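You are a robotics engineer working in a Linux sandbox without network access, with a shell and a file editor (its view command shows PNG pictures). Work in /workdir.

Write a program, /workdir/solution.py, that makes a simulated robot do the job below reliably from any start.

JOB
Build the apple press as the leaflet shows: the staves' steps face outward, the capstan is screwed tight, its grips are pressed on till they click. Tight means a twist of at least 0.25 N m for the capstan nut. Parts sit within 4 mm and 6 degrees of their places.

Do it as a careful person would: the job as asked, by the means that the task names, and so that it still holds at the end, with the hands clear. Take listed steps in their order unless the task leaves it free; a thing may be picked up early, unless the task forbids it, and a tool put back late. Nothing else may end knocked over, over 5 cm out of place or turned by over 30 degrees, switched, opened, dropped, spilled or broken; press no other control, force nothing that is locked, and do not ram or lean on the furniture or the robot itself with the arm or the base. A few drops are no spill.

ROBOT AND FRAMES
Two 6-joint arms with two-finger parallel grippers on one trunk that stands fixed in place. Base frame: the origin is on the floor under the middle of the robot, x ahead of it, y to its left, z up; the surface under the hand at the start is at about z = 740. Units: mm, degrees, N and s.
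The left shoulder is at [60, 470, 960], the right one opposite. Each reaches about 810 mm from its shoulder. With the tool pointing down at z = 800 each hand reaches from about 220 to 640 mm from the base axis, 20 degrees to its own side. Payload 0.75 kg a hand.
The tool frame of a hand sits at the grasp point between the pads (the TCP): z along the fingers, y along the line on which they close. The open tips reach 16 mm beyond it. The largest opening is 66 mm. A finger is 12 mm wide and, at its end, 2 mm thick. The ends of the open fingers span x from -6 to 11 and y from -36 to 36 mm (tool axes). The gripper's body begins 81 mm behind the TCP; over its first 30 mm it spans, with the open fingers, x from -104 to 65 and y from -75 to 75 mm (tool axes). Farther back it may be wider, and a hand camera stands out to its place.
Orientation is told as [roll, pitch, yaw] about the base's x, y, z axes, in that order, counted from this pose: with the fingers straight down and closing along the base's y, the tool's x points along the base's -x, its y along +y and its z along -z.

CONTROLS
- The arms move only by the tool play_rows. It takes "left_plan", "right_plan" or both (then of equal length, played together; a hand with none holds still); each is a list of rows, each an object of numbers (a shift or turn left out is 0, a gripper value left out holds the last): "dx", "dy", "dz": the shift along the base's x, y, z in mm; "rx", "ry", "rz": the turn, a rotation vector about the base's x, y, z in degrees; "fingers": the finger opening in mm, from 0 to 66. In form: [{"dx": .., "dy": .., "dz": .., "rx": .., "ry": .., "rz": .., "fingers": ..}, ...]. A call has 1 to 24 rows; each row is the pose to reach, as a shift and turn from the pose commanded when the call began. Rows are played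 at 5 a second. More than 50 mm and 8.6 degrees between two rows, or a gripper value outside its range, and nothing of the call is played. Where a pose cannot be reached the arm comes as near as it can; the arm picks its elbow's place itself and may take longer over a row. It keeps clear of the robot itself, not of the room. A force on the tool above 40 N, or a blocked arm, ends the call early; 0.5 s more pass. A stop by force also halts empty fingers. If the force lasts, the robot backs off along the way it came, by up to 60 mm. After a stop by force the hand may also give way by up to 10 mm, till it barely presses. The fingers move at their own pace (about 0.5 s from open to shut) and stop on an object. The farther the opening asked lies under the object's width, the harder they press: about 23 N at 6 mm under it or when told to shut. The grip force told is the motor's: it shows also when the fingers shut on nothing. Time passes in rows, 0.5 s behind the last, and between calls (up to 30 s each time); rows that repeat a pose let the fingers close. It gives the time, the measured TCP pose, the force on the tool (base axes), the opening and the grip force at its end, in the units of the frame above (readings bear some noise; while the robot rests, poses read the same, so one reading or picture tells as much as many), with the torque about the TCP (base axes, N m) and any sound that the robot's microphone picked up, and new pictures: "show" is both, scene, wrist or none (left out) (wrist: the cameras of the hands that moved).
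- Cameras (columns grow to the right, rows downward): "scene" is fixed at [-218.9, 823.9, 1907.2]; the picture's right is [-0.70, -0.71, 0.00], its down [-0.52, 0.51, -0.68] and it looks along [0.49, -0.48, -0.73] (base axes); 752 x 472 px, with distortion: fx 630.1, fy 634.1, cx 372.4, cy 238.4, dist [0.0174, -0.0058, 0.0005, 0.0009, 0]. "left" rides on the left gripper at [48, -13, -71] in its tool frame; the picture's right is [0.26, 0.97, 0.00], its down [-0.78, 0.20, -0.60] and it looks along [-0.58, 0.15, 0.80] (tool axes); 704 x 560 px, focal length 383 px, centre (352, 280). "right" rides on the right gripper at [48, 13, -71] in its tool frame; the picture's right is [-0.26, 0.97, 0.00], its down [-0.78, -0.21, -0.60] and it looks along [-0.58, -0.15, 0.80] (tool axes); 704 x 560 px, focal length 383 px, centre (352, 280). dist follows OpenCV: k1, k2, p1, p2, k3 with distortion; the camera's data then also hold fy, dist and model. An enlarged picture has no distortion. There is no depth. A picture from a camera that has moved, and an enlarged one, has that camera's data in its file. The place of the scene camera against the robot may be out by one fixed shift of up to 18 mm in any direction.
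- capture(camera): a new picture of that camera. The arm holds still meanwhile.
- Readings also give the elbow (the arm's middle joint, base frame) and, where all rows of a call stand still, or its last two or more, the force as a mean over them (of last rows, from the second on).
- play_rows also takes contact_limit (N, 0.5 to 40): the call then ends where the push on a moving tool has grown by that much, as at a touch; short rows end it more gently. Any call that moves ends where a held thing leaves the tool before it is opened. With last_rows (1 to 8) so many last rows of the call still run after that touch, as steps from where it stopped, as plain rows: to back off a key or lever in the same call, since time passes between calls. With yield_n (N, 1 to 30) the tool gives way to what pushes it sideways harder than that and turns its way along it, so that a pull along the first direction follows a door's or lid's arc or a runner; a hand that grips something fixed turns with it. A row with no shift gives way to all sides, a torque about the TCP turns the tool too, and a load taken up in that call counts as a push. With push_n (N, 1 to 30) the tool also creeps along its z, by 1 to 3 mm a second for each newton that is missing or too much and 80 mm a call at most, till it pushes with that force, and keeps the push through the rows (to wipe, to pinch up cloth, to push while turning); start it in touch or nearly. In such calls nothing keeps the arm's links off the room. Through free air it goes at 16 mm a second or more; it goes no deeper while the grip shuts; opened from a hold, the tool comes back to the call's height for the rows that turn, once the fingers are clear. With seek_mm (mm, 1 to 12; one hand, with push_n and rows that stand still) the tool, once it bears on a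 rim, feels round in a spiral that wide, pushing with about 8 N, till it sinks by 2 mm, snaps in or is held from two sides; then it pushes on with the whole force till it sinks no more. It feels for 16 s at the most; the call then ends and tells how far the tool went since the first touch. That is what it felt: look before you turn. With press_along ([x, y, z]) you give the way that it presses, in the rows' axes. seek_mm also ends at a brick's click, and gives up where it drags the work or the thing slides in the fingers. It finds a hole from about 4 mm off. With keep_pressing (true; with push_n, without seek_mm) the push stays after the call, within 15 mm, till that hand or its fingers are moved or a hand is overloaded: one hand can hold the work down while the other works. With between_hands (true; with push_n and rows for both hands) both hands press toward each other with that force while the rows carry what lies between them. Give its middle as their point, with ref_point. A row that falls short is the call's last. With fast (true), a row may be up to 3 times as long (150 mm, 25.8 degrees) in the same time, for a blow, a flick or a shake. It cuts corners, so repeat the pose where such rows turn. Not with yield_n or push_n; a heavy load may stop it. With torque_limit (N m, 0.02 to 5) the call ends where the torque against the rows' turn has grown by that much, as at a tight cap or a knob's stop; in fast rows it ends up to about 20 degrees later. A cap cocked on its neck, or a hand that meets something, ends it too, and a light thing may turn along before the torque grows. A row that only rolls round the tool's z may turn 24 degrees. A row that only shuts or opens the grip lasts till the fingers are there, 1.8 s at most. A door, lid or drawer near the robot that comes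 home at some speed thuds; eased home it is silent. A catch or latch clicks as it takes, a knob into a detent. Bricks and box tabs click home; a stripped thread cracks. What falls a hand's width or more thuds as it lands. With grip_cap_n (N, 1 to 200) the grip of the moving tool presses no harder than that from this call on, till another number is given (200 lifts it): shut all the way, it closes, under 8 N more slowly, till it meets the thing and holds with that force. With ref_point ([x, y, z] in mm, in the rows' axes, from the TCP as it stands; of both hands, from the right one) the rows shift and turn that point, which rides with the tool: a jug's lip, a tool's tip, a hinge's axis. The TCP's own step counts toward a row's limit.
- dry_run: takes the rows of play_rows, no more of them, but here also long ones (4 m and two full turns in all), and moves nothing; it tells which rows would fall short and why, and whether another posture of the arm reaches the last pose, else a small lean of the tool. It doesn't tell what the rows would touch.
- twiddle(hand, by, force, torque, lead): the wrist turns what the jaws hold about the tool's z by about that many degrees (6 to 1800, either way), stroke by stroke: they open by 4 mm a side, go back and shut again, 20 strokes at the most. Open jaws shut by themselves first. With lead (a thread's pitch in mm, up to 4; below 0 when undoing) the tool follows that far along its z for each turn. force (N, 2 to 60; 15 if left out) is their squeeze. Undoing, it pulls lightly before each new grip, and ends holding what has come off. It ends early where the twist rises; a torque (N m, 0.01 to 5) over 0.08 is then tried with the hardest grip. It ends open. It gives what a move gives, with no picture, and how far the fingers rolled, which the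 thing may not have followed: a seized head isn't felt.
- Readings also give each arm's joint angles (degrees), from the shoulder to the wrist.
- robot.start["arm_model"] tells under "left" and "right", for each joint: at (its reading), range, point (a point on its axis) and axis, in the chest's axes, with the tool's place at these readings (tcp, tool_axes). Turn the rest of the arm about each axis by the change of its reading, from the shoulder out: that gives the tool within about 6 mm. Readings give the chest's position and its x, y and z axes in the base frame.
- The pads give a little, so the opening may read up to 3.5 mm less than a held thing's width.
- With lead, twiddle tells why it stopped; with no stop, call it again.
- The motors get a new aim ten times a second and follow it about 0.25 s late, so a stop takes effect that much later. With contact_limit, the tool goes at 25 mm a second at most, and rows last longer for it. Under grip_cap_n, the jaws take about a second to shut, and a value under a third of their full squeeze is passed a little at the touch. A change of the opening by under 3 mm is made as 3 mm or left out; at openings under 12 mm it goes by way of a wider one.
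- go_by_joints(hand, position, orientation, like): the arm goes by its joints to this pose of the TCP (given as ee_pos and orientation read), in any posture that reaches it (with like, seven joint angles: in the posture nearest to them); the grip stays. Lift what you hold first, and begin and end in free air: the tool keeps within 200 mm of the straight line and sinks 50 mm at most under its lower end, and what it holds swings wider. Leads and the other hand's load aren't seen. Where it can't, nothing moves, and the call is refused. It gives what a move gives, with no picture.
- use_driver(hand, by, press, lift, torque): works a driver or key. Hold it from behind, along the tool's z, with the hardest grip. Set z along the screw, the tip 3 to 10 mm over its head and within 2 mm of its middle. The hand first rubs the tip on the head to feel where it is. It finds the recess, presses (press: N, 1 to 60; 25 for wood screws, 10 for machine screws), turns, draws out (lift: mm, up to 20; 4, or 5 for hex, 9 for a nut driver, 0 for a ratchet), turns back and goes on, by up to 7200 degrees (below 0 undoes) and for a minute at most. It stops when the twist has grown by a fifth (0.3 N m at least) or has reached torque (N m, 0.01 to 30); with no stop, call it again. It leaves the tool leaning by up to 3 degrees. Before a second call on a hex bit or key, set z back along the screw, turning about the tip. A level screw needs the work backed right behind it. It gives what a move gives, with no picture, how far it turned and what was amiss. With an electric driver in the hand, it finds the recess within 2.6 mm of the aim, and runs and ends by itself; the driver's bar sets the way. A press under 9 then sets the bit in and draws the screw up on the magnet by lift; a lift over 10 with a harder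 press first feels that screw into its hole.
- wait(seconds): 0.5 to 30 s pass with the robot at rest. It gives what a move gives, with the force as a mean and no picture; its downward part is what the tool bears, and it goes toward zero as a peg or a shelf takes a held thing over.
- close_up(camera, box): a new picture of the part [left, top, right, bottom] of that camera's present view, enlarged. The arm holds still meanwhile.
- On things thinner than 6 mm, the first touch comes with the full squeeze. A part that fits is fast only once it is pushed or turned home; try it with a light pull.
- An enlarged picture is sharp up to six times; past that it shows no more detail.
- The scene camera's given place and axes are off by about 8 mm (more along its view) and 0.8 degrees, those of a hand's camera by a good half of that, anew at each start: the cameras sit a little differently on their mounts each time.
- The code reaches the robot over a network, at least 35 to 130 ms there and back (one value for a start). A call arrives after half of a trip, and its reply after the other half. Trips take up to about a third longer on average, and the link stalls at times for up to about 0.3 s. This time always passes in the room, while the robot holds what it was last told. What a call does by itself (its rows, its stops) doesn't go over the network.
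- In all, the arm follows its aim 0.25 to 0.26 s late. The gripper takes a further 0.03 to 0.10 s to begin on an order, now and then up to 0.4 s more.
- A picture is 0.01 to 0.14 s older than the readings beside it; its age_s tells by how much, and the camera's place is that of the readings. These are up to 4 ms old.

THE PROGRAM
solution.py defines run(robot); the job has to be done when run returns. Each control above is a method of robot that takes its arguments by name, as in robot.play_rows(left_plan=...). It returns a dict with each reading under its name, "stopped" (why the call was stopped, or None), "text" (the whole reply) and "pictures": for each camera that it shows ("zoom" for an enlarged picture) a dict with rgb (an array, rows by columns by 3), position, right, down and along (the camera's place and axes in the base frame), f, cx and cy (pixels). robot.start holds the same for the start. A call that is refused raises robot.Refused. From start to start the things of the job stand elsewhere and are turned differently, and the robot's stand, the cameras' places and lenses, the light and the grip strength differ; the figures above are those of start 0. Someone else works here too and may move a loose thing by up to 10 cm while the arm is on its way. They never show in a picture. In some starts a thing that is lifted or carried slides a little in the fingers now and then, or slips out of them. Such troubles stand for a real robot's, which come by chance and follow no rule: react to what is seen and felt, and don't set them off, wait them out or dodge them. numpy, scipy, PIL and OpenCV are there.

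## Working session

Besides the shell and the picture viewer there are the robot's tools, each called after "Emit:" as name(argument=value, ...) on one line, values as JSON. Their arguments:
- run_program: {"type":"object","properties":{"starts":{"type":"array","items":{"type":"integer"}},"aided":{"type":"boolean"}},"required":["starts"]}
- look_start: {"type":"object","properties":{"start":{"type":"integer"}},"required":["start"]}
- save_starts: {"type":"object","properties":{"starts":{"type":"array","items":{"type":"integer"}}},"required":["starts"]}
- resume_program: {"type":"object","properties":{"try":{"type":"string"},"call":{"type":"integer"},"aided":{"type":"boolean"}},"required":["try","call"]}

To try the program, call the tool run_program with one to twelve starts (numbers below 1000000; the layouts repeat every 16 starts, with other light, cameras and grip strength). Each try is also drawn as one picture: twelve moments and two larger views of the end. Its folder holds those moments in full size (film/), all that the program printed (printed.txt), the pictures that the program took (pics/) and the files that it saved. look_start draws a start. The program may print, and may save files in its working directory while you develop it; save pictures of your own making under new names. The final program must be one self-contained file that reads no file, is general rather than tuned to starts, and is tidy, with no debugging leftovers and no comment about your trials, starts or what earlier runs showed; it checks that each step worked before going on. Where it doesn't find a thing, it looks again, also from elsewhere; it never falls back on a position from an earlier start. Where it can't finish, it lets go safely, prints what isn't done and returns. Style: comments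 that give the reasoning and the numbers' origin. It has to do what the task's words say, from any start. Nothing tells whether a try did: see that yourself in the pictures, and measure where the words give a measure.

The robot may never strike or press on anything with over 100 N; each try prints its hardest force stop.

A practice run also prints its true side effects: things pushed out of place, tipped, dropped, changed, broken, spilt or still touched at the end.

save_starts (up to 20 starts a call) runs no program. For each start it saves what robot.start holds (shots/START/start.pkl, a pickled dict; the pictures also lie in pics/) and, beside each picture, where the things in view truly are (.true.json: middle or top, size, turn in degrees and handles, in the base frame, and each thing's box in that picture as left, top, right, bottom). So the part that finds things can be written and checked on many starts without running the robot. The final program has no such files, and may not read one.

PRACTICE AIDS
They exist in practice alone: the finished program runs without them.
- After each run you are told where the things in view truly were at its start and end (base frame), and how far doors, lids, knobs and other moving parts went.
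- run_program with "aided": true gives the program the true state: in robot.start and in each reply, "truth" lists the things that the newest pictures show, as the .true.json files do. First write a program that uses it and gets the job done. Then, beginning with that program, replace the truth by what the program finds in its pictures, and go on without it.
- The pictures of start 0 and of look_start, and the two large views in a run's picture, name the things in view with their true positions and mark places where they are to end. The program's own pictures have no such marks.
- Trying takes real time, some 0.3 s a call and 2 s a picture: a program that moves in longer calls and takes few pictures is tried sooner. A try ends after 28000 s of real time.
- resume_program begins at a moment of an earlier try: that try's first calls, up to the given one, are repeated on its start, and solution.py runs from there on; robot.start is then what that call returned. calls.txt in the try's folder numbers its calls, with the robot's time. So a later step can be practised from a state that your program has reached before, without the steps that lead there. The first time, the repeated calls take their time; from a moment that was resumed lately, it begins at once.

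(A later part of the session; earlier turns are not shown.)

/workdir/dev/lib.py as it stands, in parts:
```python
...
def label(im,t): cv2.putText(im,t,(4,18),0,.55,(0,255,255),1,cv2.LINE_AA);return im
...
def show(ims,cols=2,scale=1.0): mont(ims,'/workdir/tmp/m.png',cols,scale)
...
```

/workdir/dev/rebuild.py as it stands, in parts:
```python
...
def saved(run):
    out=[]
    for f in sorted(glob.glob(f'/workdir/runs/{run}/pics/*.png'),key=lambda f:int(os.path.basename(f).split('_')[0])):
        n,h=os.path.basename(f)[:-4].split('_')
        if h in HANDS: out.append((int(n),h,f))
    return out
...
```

```bash
cd /workdir && cat src/30_models.py && head -5 runs/060_start129/calls.txt && wc -l runs/060_start129/calls.txt && cat dev/x
```

```text
# ---------------------------------------------------------------- the things of the job
# Sizes were measured by laying these shapes over enlarged pictures. Each part's origin
# is the middle of its underside as it sits in the finished press.

BOWL_FLOOR = 52.0  # above the table
SPINDLE_TOP = 119.0  # this and the next above the bowl's floor
SLOT_TOP = 18.0
SLOT_RADIUS = 65.9
STAVE_STEP, STAVE_TOP = 89.0, 105.0
BAR_TOP, PIN_TOP, PIN_RADIUS = 18.3, 34.0, 60.1  # on the capstan nut
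NUT_START, NUT_SEAT, PITCH = 114.0, 102.7, 1.8  # the nut's height on the spindle's cone and on the collar, and its fall per turn
GRIP_TOP = 40.2
RACK_TOP = 19.0


def disc(radius, height, bevel=0.8, bore=7.6):
    """Profile of a ring with bevelled outer edges."""
    return [(bore, 0), (radius - bevel, 0), (radius, bevel), (radius, height - bevel),
            (radius - bevel, height), (bore, height), (bore, 0)]


def base_shape():
    """The press base, from the floor of its bowl: a rim, two eight-sided walls with the slots between, the spindle."""
    def in_corner(points):
        bearing = wrap(np.arctan2(points[:, 1], points[:, 0]), 45 * DEG)
        return (abs(np.sin(bearing)) * norm(points[:, :2]) > 17) & (abs(norm(points[:, :2]) - 69) < 9)

    bowl = lathe([(0, -10), (98.6, -10), (98.6, 15), (97.6, 16), (91.6, 16), (91.6, 0), (0, 0)], 64, 12)
    outer = lathe([(77, 0), (77, SLOT_TOP), (73.6, SLOT_TOP), (71.8, 16), (71.8, 0)], 8, 7)
    inner = lathe([(60, 0), (60, 16), (58.4, SLOT_TOP), (55.8, SLOT_TOP), (55.8, 0)], 8, 7)
    spindle = lathe([(6.9, 0), (6.9, SPINDLE_TOP - 5), (5, SPINDLE_TOP), (0, SPINDLE_TOP)], 32, 7)
    foot = box(60, 122, -12, 12, -BOWL_FLOOR, -40) + box(60, 97, -9, 9, -40, -10)
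    spout = box(-136, -95, -7, 7, -37, -2)
    return ((bowl + outer + inner).without_edges(lambda points: in_corner(points) | (points[:, 2] < 14))
            + spindle + (foot.around(3) + spout).without_edges())


def rack_shape():
    """A plate with four grooves along y, and two tabs that bolt it down."""
    groove = box(6.6, 13.5, -73, 73, 6, RACK_TOP).around(2)
    plate = box(-85, 85, -75, 75, 0, 6) + box(-13, 13, -101, 101, 0, 5).without_edges()
    return sum((groove.moved(shift(x)) for x in (-69, -23, 23, 69)), plate)


def stave_shape():
    """A stave; its step faces along x."""
    return stack([(-5.5, outside, -20, 20, height) for outside, height in
                  ((5.5, 0), (5.5, STAVE_STEP), (1.5, STAVE_STEP), (1.5, 101), (-1.5, STAVE_TOP))], 3.0)


def nut_shape():
    """The capstan nut; its bar lies along x."""
    pin = lathe([(4, BAR_TOP), (4, PIN_TOP - 0.8), (3.2, PIN_TOP), (0, PIN_TOP)], 24, 2.0).moved(shift(PIN_RADIUS))
    bar = box(10, 72.6, -8.1, 8.1, 10, BAR_TOP - 0.2).without_edges(lambda points: points[:, 0] < 16)
    return lathe(disc(14.8, 22, 0.5, 7.4)) + (bar + pin).around(2)


def grip_shape():
    """A grip with its hole down and its tapered, closed end up."""
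    return lathe([(0, 17), (4.2, 17), (4.2, 1.3), (5.5, 0), (11.3, 0), (12, 0.7), (11.9, 16.5), (12.8, 33),
                  (12, 35), (7, GRIP_TOP), (0, GRIP_TOP)], 32, 2.0)


def finger_shape():
    """The finger on the tool's +y side with the jaws shut, in tool axes."""
    return stack([(-19, 19, 8, 24, -81), (-20, 20, 7, 24, -66), (-25, 27, 5.5, 25, -59), (-24.5, 29.5, 4.5, 25, -50),
                  (-20, 19.5, 4, 21.5, -36), (-5, 7.5, 0, 2.3, 16)])


def palm_shape(hand):
    """The rest of a hand: the jaws' rail, the motor and wrist, the camera, and the box on its back."""
    lens = box(-9, 9, -9, 9, -19, -1).moved(camera_mount(hand))
    back = box(-23, 23, -22, 22, -13, 13).moved(shift(-81, 0, -118) @ turn(1, 25 * DEG))
    return (box(-20, 20, -75, 75, -102, -79) + box(-28, 28, -28, 28, -215, -102) + lens + back
            + box(-60, -28, -20, 20, -140, -118) + box(20, 52, -18, 18, -100, -84))


def camera_mount(hand):
    """The camera's usual place: 50 mm off the tool's axis, 14.8 degrees round it, tipped in by 36.6."""
    return (turn(2, (-14.8 if hand == "left" else 14.8) * DEG) @ shift(50, 0, -71)
            @ turn(1, -36.6 * DEG) @ turn(2, 90 * DEG))


BASE, RACK = base_shape(), rack_shape()
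RACK_PLACES = np.array([shift(x, y, 6) for x in (-69, -23, 23, 69) for y in (-40, 40)])
FINGERS = (finger_shape(), finger_shape().mirrored())
1 1.0 s go_by_joints
2 6.4 s play_rows
3 9.4 s play_rows
4 10.2 s go_by_joints
5 13.6 s play_rows
849 runs/060_start129/calls.txt
#!/bin/bash
cd /workdir/dev; PYTHONPATH=$PYTHONPATH:/workdir/dev python3 "$@"
```

```bash
cd /workdir && cat src/35_kinds.py src/55_arm.py
```

```text
# ---------------------------------------------------------------- kinds of parts

TOOL_DOWN = np.diag([-1.0, 1, -1, 1])
ROUND = 24  # a round part counts as having this many like sides
LEANS = np.arange(-70, 71, 10) * DEG
UPRIGHT = np.eye(4)
MAP_STEP = 3.0
TIP = np.array([1.25, 0, 16])  # between the fingers' ends, in tool axes
PAD = TIP - [0, 0, 4]


class Kind:
    """A kind of part: how it looks, how it may lie and where it may then be pinched.

    Each way of lying, the usual one first, is the part's pose on a table and a list of
    pinches. A pinch is (x, y, z) of the point between the pads, the bearing in degrees of
    the line on which they close, counted from y, and the part's width there.
    """

    def __init__(self, name, shape, paint, sides, mass, *ways):
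        self.name, self.shape, self.paint, self.sides, self.mass, self.ways = name, shape, paint, sides, mass, ways
        self.rests = np.array([rest for rest, _ in ways])
        self.likes = turn(2, np.arange(sides) * 2 * np.pi / sides)
        self.points, self.normals = shape.surface(5.0)
        self.skin = KDTree(shape.surface(1.5)[0])
        # Half turns about its middle leave it in much the same space. Those that don't leave it looking the same are its flips.
        self.halves = shift(*shape.middle) @ np.array([turn(axis, np.pi) for axis in range(3)]) @ shift(*-shape.middle)
        self.reversible = self.skin.query(place(self.halves[0], self.points))[0].max() < 1.5
        self.flips = np.r_[[UPRIGHT], self.halves[:0 if self.reversible else 3 if sides == 1 else 1]]

    def plain(self, frame):
        """Of the poses in which the part looks just the same, the one that is most like its ways of lying."""
        if self.reversible and frame[2, 2] < 0:
            frame = frame @ self.halves[0]
        if self.sides == ROUND:
            return frame @ turn(2, np.arctan2(-frame[2, 1], -frame[2, 0]))
        return frame @ self.likes[(self.rests[:, 2, :3] @ (frame[2, :3] @ self.likes[:, :3, :3]).T).max(0).argmax()]

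    def astray(self, frame, places):
        """How far the part lies at its worst from each of some places; a round part's spin doesn't count."""
        marks = self.points if self.sides < ROUND else self.shape.middle + np.outer([-1, 1], UP) * self.shape.radius
        return norm(place(frame, marks) - place(places, marks)).max(-1)

    def is_level(self, frame):
        return angle_between(self.rests[:, 2, :3], frame[2, :3]).min() < 3 * DEG

    def levelled(self, frame, height):
        """The most like pose in which the part lies on a level floor."""
        rest = self.rests[angle_between(self.rests[:, 2, :3], frame[2, :3]).argmin()]
        level = turn(2, yaw_of(frame @ inverse(rest))) @ rest
        return shift(*((frame - level) @ np.r_[self.shape.middle, 1])[:2], height) @ level

    @cached_property
    def grasps(self):
        """Tool poses in the part's frame, each pinch leaning by steps about its line; the widths; and a cost for the risky ones.

        A leaning finger bites with its lower corner, so that it reaches about 5 mm under the pinch at any lean.
        A heavy part that is held far from its middle may sag in the fingers, or more easily swing about their closing line.
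        """
        corner, middle = shift(3 * np.clip(LEANS / (20 * DEG), -1, 1)), self.shape.middle[None]
        frames, widths, costs = [], [], []
        for rest, pinches in self.ways:
            for x, y, z, bearing, width in pinches:
                pinch = inverse(rest) @ shift(x, y, z) @ turn(2, bearing * DEG)
                frames.append(pinch @ TOOL_DOWN @ turn(1, LEANS) @ corner @ shift(*-PAD))
                widths.append(width)
                costs.append(0.6 * (rest is not self.ways[0][0]) + (self.mass * place(inverse(pinch), middle)[0]) ** 2 @ [0.16, 0.04, 0])
        return np.concatenate(frames), np.repeat(widths, len(LEANS)), np.repeat(costs - min(costs), len(LEANS))

    @cached_property
    def footprints(self):
        """Per way of lying, the height of its upper side and its pattern from above at each yaw."""
        result = []
        for rest in self.rests:
            upper = place(rest, self.points[self.normals @ rest[2, :3] > 0.5])
            period = 2 * np.pi / self.sides if rest[2, 2] > 0.9 else 2 * np.pi
            yaws = np.arange(0, period, 8 / self.shape.radius if period > 0.3 else 1)
            result.append((np.median(upper[:, 2]), [(frame, self.pattern(frame)) for frame in turn(2, yaws) @ rest]))
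        return result

    def pattern(self, frame):
        """A filter that gives the mean over the part, less half the mean over a band around it."""
        half = int(self.shape.radius / MAP_STEP) + 5
        fine = np.zeros((4 * (2 * half + 1),) * 2, np.uint8)
        for face in place(frame, self.shape.faces)[..., 1::-1]:
            cv2.fillConvexPoly(fine, np.round(4 * (face / MAP_STEP + half) + 1.5).astype(np.int32), 1)
        distance = cv2.distanceTransform(1 - fine, cv2.DIST_L2, 3) * MAP_STEP / 4
        inside, band = distance == 0, (distance > 4) & (distance < 11)
        return 16 * cv2.resize(inside / inside.sum() - 0.5 * band / band.sum(), None, fx=0.25, fy=0.25,
                               interpolation=cv2.INTER_AREA)


def lying(height, middle, tip=90):
    """A part tipped over about y, with a point of its axis at a height above the origin."""
    return shift(z=height) @ turn(1, tip * DEG) @ shift(z=-middle)


STRAINER = Kind("strainer plate", lathe([(7.6, 0), (53, 0), (53, 2), (14.2, 2)] + disc(14.2, 14, 0.4)[3:]),
                "steel", ROUND, 0.05, (UPRIGHT, [(0, 0, 9.5, 0, 28.4)]))
BOARD = Kind("pressing board", lathe(disc(53, 16)[:5] + [(20, 16)] + disc(20, 28)[3:]),
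             "pale wood", ROUND, 0.1, (UPRIGHT, [(0, 0, 23.5, 0, 40)]))
SPACER = Kind("spacer block", lathe(disc(26, 26)), "dark wood", ROUND, 0.04,
              (UPRIGHT, [(0, 0, 14, 0, 52)]), (lying(26, 13), [(0, 0, 24, 0, 52)]))
COLLAR = Kind("thrust collar", lathe(disc(19, 9)), "brass", ROUND, 0.04, (UPRIGHT, [(0, 0, 7.3, 0, 38)]))
STAVE = Kind("stave", stave_shape(), "dark wood", 1, 0.03,
             (UPRIGHT, [(x, y, z, bearing, width) for x, z, width in ((-2, 96.5, 7), (0, 80, 11))
                        for y in (-11, 0, 11) for bearing in (90, 270)]
              + [(x, 0, z, bearing, 40) for x, z in ((-2, 96), (0, 80)) for bearing in (0, 180)]),
             *[(lying(height, 52) @ turn(2, roll * DEG), [(x, 0, z, bearing, width) for x in along for bearing in (0, 180)])
               for height, along, z, width, rolls in ((5.5, (-34, 0, 24, 40), 7.3, 40, (0, 180)), (20, (-34, 0, 26), 30, 11, (90, 270)))
               for roll in rolls])
HOOP = Kind("basket hoop", lathe([(69.3, 0), (72.5, 0), (72.5, 16), (69.3, 16), (68.3, 15), (68.3, 1), (69.3, 0)], 8),
            "iron", 8, 0.08, (UPRIGHT, [(70.4, y, 12, bearing, 4.2) for y in (-14, 0, 14) for bearing in (90, 270)]))
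NUT = Kind("capstan nut", nut_shape(), "red", 2, 0.08,
           (UPRIGHT, [(0, 0, 14, bearing, 29.6) for bearing in (-25, -12, 0, 12, 25)]
            + [(x, 0, 12, 0, 16.2) for x in (26, 40)]
            + [(PIN_RADIUS, 0, 27.5, side * bearing, 8) for bearing in range(60, 121, 15) for side in (1, -1)]),
           (lying(14.8, 11) @ turn(2, 90 * DEG), [(16, y, 14.8, 0, 8) for y in (-PIN_RADIUS, PIN_RADIUS)]
            + [(x, y, z, bearing, width) for x, y, z, width in ((0, 0, 23, 22), (3, -35, 16, 8.1), (3, 35, 16, 8.1))
               for bearing in (90, 270)]))
GRIP = Kind("capstan grip", grip_shape(), "black", ROUND, 0.015,
            (lying(12.4, 20, 88), [(5, 0, 12, 0, 25), (0, 0, 13, 90, 40)]), (UPRIGHT, [(0, 0, 26, 0, 25)]))
FULL_RACK = Kind("stave rack", sum((STAVE.shape.moved(frame) for frame in RACK_PLACES), RACK), "any wood", 1, 0, (UPRIGHT, []))
PAINT_OF = {BASE: "red", **{kind.shape: kind.paint for kind in (STRAINER, HOOP, COLLAR, NUT, GRIP)}}  # all else is wooden


# ---------------------------------------------------------------- moving a soft arm

OPEN = 66.0


class Stopped(Trouble):
    """The robot ended a move by itself."""


class Friction:
    """How far a joint's aim must lie beyond the place where it is to stop.

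    A joint sags with its load, and sticks within a band that widens with the load. The
    figures are the joints' measured lags in slow moves up and down; each settled move refines them.
    """

    def __init__(self):
        # Per joint, in degrees: sag per N m, band, band per N m, and a rest that follows what is carried.
        self.values = np.array([[0, 0.12, 0, 0], [-0.185, 0.73, 0.062, 0], [-0.14, 0.25, 0.08, 0],
                                [0, 0.12, 0, 0], [-0.5, 0.2, 0, 0], [0, 0.15, 0, 0]]) * DEG
        doubt = np.array([[0, 0.04, 0, 0.02], [0.02, 0.15, 0.015, 0.08], [0.04, 0.1, 0.02, 0.08],
                          [0, 0.05, 0, 0.05], [0.3, 0.06, 0, 0.05], [0, 0.05, 0, 0.05]]) * DEG
        self.covariance = doubt[:, :, None] ** 2 * np.eye(4)

    @staticmethod
    def terms(load, way):
        return np.stack([load, way, way * abs(load), np.ones_like(load)], -1)

    def lead(self, load, way):
        return dot(self.terms(load, way), self.values)

    def learn(self, load, way, lead, noise):
        for joint in np.nonzero(way)[0]:
            terms, covariance = self.terms(load, way)[joint], self.covariance[joint]
            covariance[3, 3] += (0.015 * DEG) ** 2
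            variance = terms @ covariance @ terms + noise[joint] ** 2
            surprise = lead[joint] - terms @ self.values[joint]
            if surprise ** 2 < 12 * variance:
                gain = covariance @ terms / variance
                self.values[joint] += gain * surprise
                covariance -= np.outer(gain, gain) * variance


class Arm:
    """One arm, commanded in true joint angles."""

    # Readings kept well inside the joints' ranges, away from a straight elbow or wrist,
    # and from postures in which the hand comes near its own arm.
    LOWEST = np.array([-110, -40, 33, -165, 14, -168]) * DEG
    HIGHEST = np.array([110, 69, 145, 165, 114, 168]) * DEG
    # N m per radian that a joint trails its aim, and how many N m friction leaves unsure. The
    # lag tells a push far better than the force reading does, which is 20 N out along a stretched arm.
    STIFFNESS = np.array([110, 310, 410, 50, 115, 18.0])
    UNSURE = np.array([0.4, 2.0, 1.5, 3.0, 0.4, 1.0])

    def __init__(self, robot, hand, calibration, heard):
        self.robot, self.hand, self.calibration, self.heard = robot, hand, calibration, heard
        self.geometry, self.friction = calibration.geometry[hand], Friction()
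        self.reply = {key: value for key, value in robot.start.items() if key.startswith(hand)}
        self.aim = read_tool(self.reply, hand)  # the pose last commanded, from which rows count
        self.anchored = False  # whether that pose is truly known
        self.held = None  # a part, with its pose in the tool's frame
        self.pinched = 0.0  # the gap at which the fingers first held it

    @property
    def offsets(self):
        return self.calibration.offsets(self.hand)

    @property
    def readings(self):
        return self.geometry.joints(read_tool(self.reply, self.hand))

    @property
    def joints(self):
        return self.readings + self.offsets

    @property
    def tool(self):
        return self.geometry.tool(self.joints)

    @property
    def gap(self):
        return self.reply[self.hand + "_finger_gap"]

    def allows(self, joints, slack=0.0):
        return ((joints - self.offsets > self.LOWEST - slack) & (joints - self.offsets < self.HIGHEST + slack)).all(-1)

    def strain(self, joints):
        """A cost that grows toward the limits; a nearly straight elbow is the least exact."""
        room = np.minimum(joints - self.offsets - self.LOWEST, self.HIGHEST - joints + self.offsets)
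        return dot(np.exp(-np.maximum(room, 0) / (np.array([6, 4, 12, 10, 8, 8]) * DEG)), [1, 1, 2, 1, 1.5, 1])

    def load(self, joints):
        """Gravity's torque on each joint in N m, from rough masses in kg."""
        shoulder, elbow, wrist, palm, tool = self.geometry.links(joints)
        at = [link[..., :3, 3] for link in (shoulder, elbow, wrist, tool)]
        masses = [(1, 0.8, 0.3 * at[0] + 0.7 * at[1]), (2, 0.75, 0.38 * at[1] + 0.62 * at[2]),
                  (4, 0.75, 0.57 * at[2] + 0.43 * at[3]), (4, self.held.kind.mass if self.held else 0, at[3])]
        result = np.zeros(np.shape(joints))
        for joint, link in ((1, shoulder), (2, elbow), (4, palm)):
            for last, mass, centre in masses:
                if last >= joint:
                    result[..., joint] += 9.81e-3 * mass * dot(np.cross(UP, centre - link[..., :3, 3]), link[..., :3, 1])
        return result

    def note(self, reply):
        self.reply.update({key: value for key, value in reply.items() if key.startswith(self.hand)})
        self.heard.update(re.findall("[a-z]+", str(reply.get("heard") or "")))

    def anchor(self):
        """Command the present pose outright, since rows count from a pose that no reading tells."""
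        aim = self.geometry.tool(self.readings + self.friction.lead(self.load(self.joints), np.zeros(6)))
        angles = Rotation.from_matrix((aim @ TOOL_DOWN)[:3, :3]).as_euler("xyz", degrees=True)
        with suppress(self.robot.Refused):  # then it is tried again before the next move
            self.note(self.robot.go_by_joints(hand=self.hand, position=aim[:3, 3].tolist(), orientation=angles.tolist(),
                                              like=list(self.reply[self.hand + "_joint angles"])))
            self.aim, self.anchored = aim, True

    def play(self, path, ways, fingers=None):
        """Play true joint angles as rows, each led by what friction asks for the way that its joints go."""
        if not self.anchored:
            self.anchor()
        aims = []
        for aim in self.geometry.tool(path - self.offsets + self.friction.lead(self.load(path), ways)):
            last = aims[-1] if aims else self.aim
            step = step_of(inverse(last) @ aim)
            pieces = int(max(norm(step[:3]) / 48, norm(step[3:]) / (8.3 * DEG))) + 1
            aims += [last @ nudge(step * k / pieces) for k in range(1, pieces + 1)]
        for first in range(0, len(aims), 24):
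            rows = []
            for aim in aims[first:first + 24]:
                change = np.r_[aim[:3, 3] - self.aim[:3, 3], step_of(aim @ inverse(self.aim))[3:] / DEG]
                rows.append(dict(zip(("dx", "dy", "dz", "rx", "ry", "rz"), change.tolist())))
                if fingers is not None:
                    rows[-1]["fingers"] = float(fingers)
            reply = self.robot.play_rows(**{self.hand + "_plan": rows})
            self.note(reply)
            self.aim = aim
            if reply["stopped"] or "out of reach" in reply["text"]:
                self.aim, self.anchored = read_tool(reply, self.hand), False
                raise Stopped(f"the {self.hand} arm was stopped: {reply['stopped'] or 'out of reach'}")

    def follow(self, path, fingers=None, free=True, hold=2):
        """Go along joint angles, one row each, and rest with the aim in the middle of the sticking band.

        An aim left at the band's edge would let the arm creep on. Only a free move teaches
        the friction model.
        """
        start = self.joints
        steps = np.diff(np.r_[[start], path], axis=0)
        ways = np.clip(steps / (0.02 * DEG), -1, 1)
        path = np.r_[[start], path, np.repeat(path[-1:], hold + 1, 0)]
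        ways = np.r_[0.8 * ways[:1], ways, np.repeat(ways[-1:], hold, 0), np.zeros((1, 6))]
        lead = self.friction.lead(self.load(path[-1]), ways[-2])
        self.play(path, ways, fingers)
        if free:
            went = (self.joints - path[max(len(path) - hold - 6, 0)]) * ways[-2]
            # Each call's aim comes out some 0.35 mm and 0.15 degrees off.
            noise = np.sqrt(np.linalg.inv(self.geometry.jacobian(path[-1])) ** 2 @ np.repeat([0.35, 0.15 * DEG], 3) ** 2)
            way = np.where((went > 0.03 * DEG) & (abs(ways[-2]) == 1), ways[-2], 0)
            self.friction.learn(self.load(path[-1]), way, lead + path[-1] - self.joints, noise + 0.03 * DEG)

    def travel(self, corners, fingers=None, speed=30.0):
        """Go through joint-space corners, easing in and out of each leg; speed is in mm a row."""
        last = self.joints
        path = [] if fingers is None or abs(fingers - self.gap) < 2 else [last] * 2
        for corner in corners:
            rows = int(1.5 * self.distance(last, corner) / speed) + 2
            path += [last + (corner - last) * (1 - np.cos(np.pi * k / rows)) / 2 for k in range(1, rows + 1)]
            last = corner
        self.follow(np.array(path), fingers)

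    @staticmethod
    def distance(first, second):
        """About how far the hand's parts travel between two postures."""
        return norm((second - first) * [600, 600, 400, 260, 260, 200])

    def line(self, tool, speed):
        """Joint angles along a straight line to a tool pose, and which of them the arm can get to."""
        step = step_of(inverse(self.tool) @ tool)
        rows = int((norm(step[:3]) + 100 * norm(step[3:])) / speed) + 1
        path = self.geometry.joints(self.tool @ nudge(step * np.arange(1, rows + 1)[:, None] / rows))
        return path, np.minimum.accumulate(self.allows(path, np.array([5, 1, 5, 6, 6, 4]) * DEG))

    def slide(self, tool, speed=8.0, free=True):
        path, possible = self.line(tool, speed)
        if not possible.all():
            raise Trouble(f"the {self.hand} arm can't reach that far")
        self.follow(path, free=free)

    def rise(self, height, speed=8.0):
        """Go straight up, as far as the arm can."""
        path, possible = self.line(shift(z=height) @ self.tool, speed)
        if possible.any():
            self.follow(path[possible], free=False)

    def settle(self, tool, point=np.zeros(3), within=0.6, tries=4):
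        """Correct till a point that rides with the tool is over its place; height may be off by more."""
        def error():
            return norm((place(self.tool, point[None]) - place(tool, point[None]))[0] * [1, 1, 0.4])

        for _ in range(tries):
            if error() < within and norm(step_of(inverse(tool) @ self.tool)[3:]) < 0.6 * DEG:
                break
            self.follow(self.geometry.joints(tool)[None])
        if error() > within + 4:
            self.anchored = False
            raise Trouble(f"the {self.hand} hand stays {error():.0f} mm off its aim")

    def set_fingers(self, opening, rows=3):
        self.play(np.repeat(self.joints[None], rows, 0), np.zeros((rows, 6)), opening)

    def levers(self, point):
        """N m on each joint for a newton along x, y and z at a point that rides with the tool."""
        jacobian = self.geometry.jacobian(self.joints)
        return (jacobian[:3] + np.cross(jacobian[3:].T, self.tool[:3, :3] @ point).T) / 1000

    def push(self, point, force):
        """Aim so far past the present posture that a point which can't move pushes with this force, and no other way."""
        aim = self.joints + force @ self.levers(point) / self.STIFFNESS
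        self.play(np.repeat(aim[None], 6, 0), np.zeros((6, 6)))

    def felt(self, point, aim):
        """The force with which a point pushes, from how far the joints trail an aim."""
        levers = self.levers(point) / self.UNSURE
        return np.linalg.solve(levers @ levers.T + np.eye(3) / 30 ** 2, levers @ ((aim - self.joints) * self.STIFFNESS / self.UNSURE))
```

```bash
cd /workdir && cat > /tmp/e.py <<'E'
from rebuild import *
S=saved('060_start129')
print(len(S))
sel=S[-62:-22]
ims=[label(cv2.resize((255*(cv2.imread(f)/255.)**.75).astype(np.uint8),None,fx=.34,fy=.34,interpolation=cv2.INTER_AREA),f'{k} {h}') for k,h,f in sel]
show(ims,8)
E
dev/x /tmp/e.py
```

```text
165
```

View /workdir/tmp/m.png

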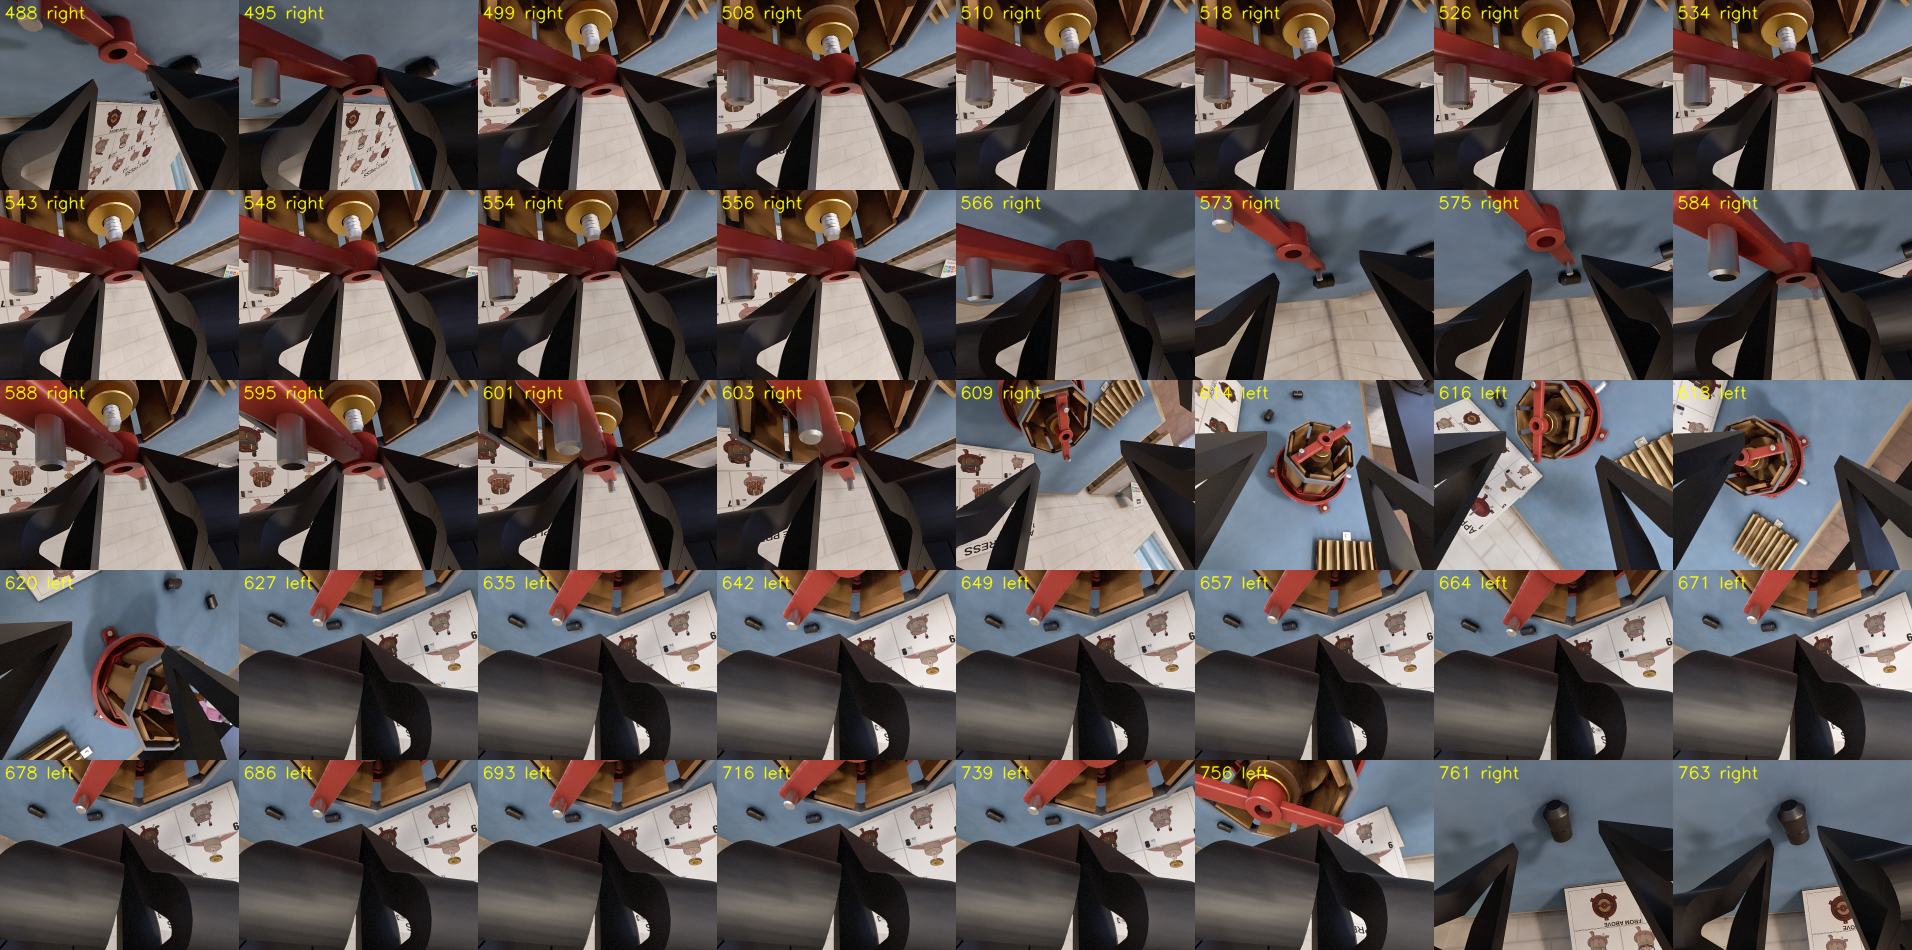

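```bash
cd /workdir && cat > /tmp/e.py <<'E'
from rebuild import *
S=saved('060_start129')
sel=[s for s in S if 430<=s[0]<=488][-8:]+[s for s in S if s[0] in (609,614,616,618)]
ims=[label(cv2.resize((255*(cv2.imread(f)/255.)**.7).astype(np.uint8),None,fx=.68,fy=.68,interpolation=cv2.INTER_AREA),f'{k} {h}') for k,h,f in sel]
show(ims,4)
E
dev/x /tmp/e.py
```

```text
(no output)
```

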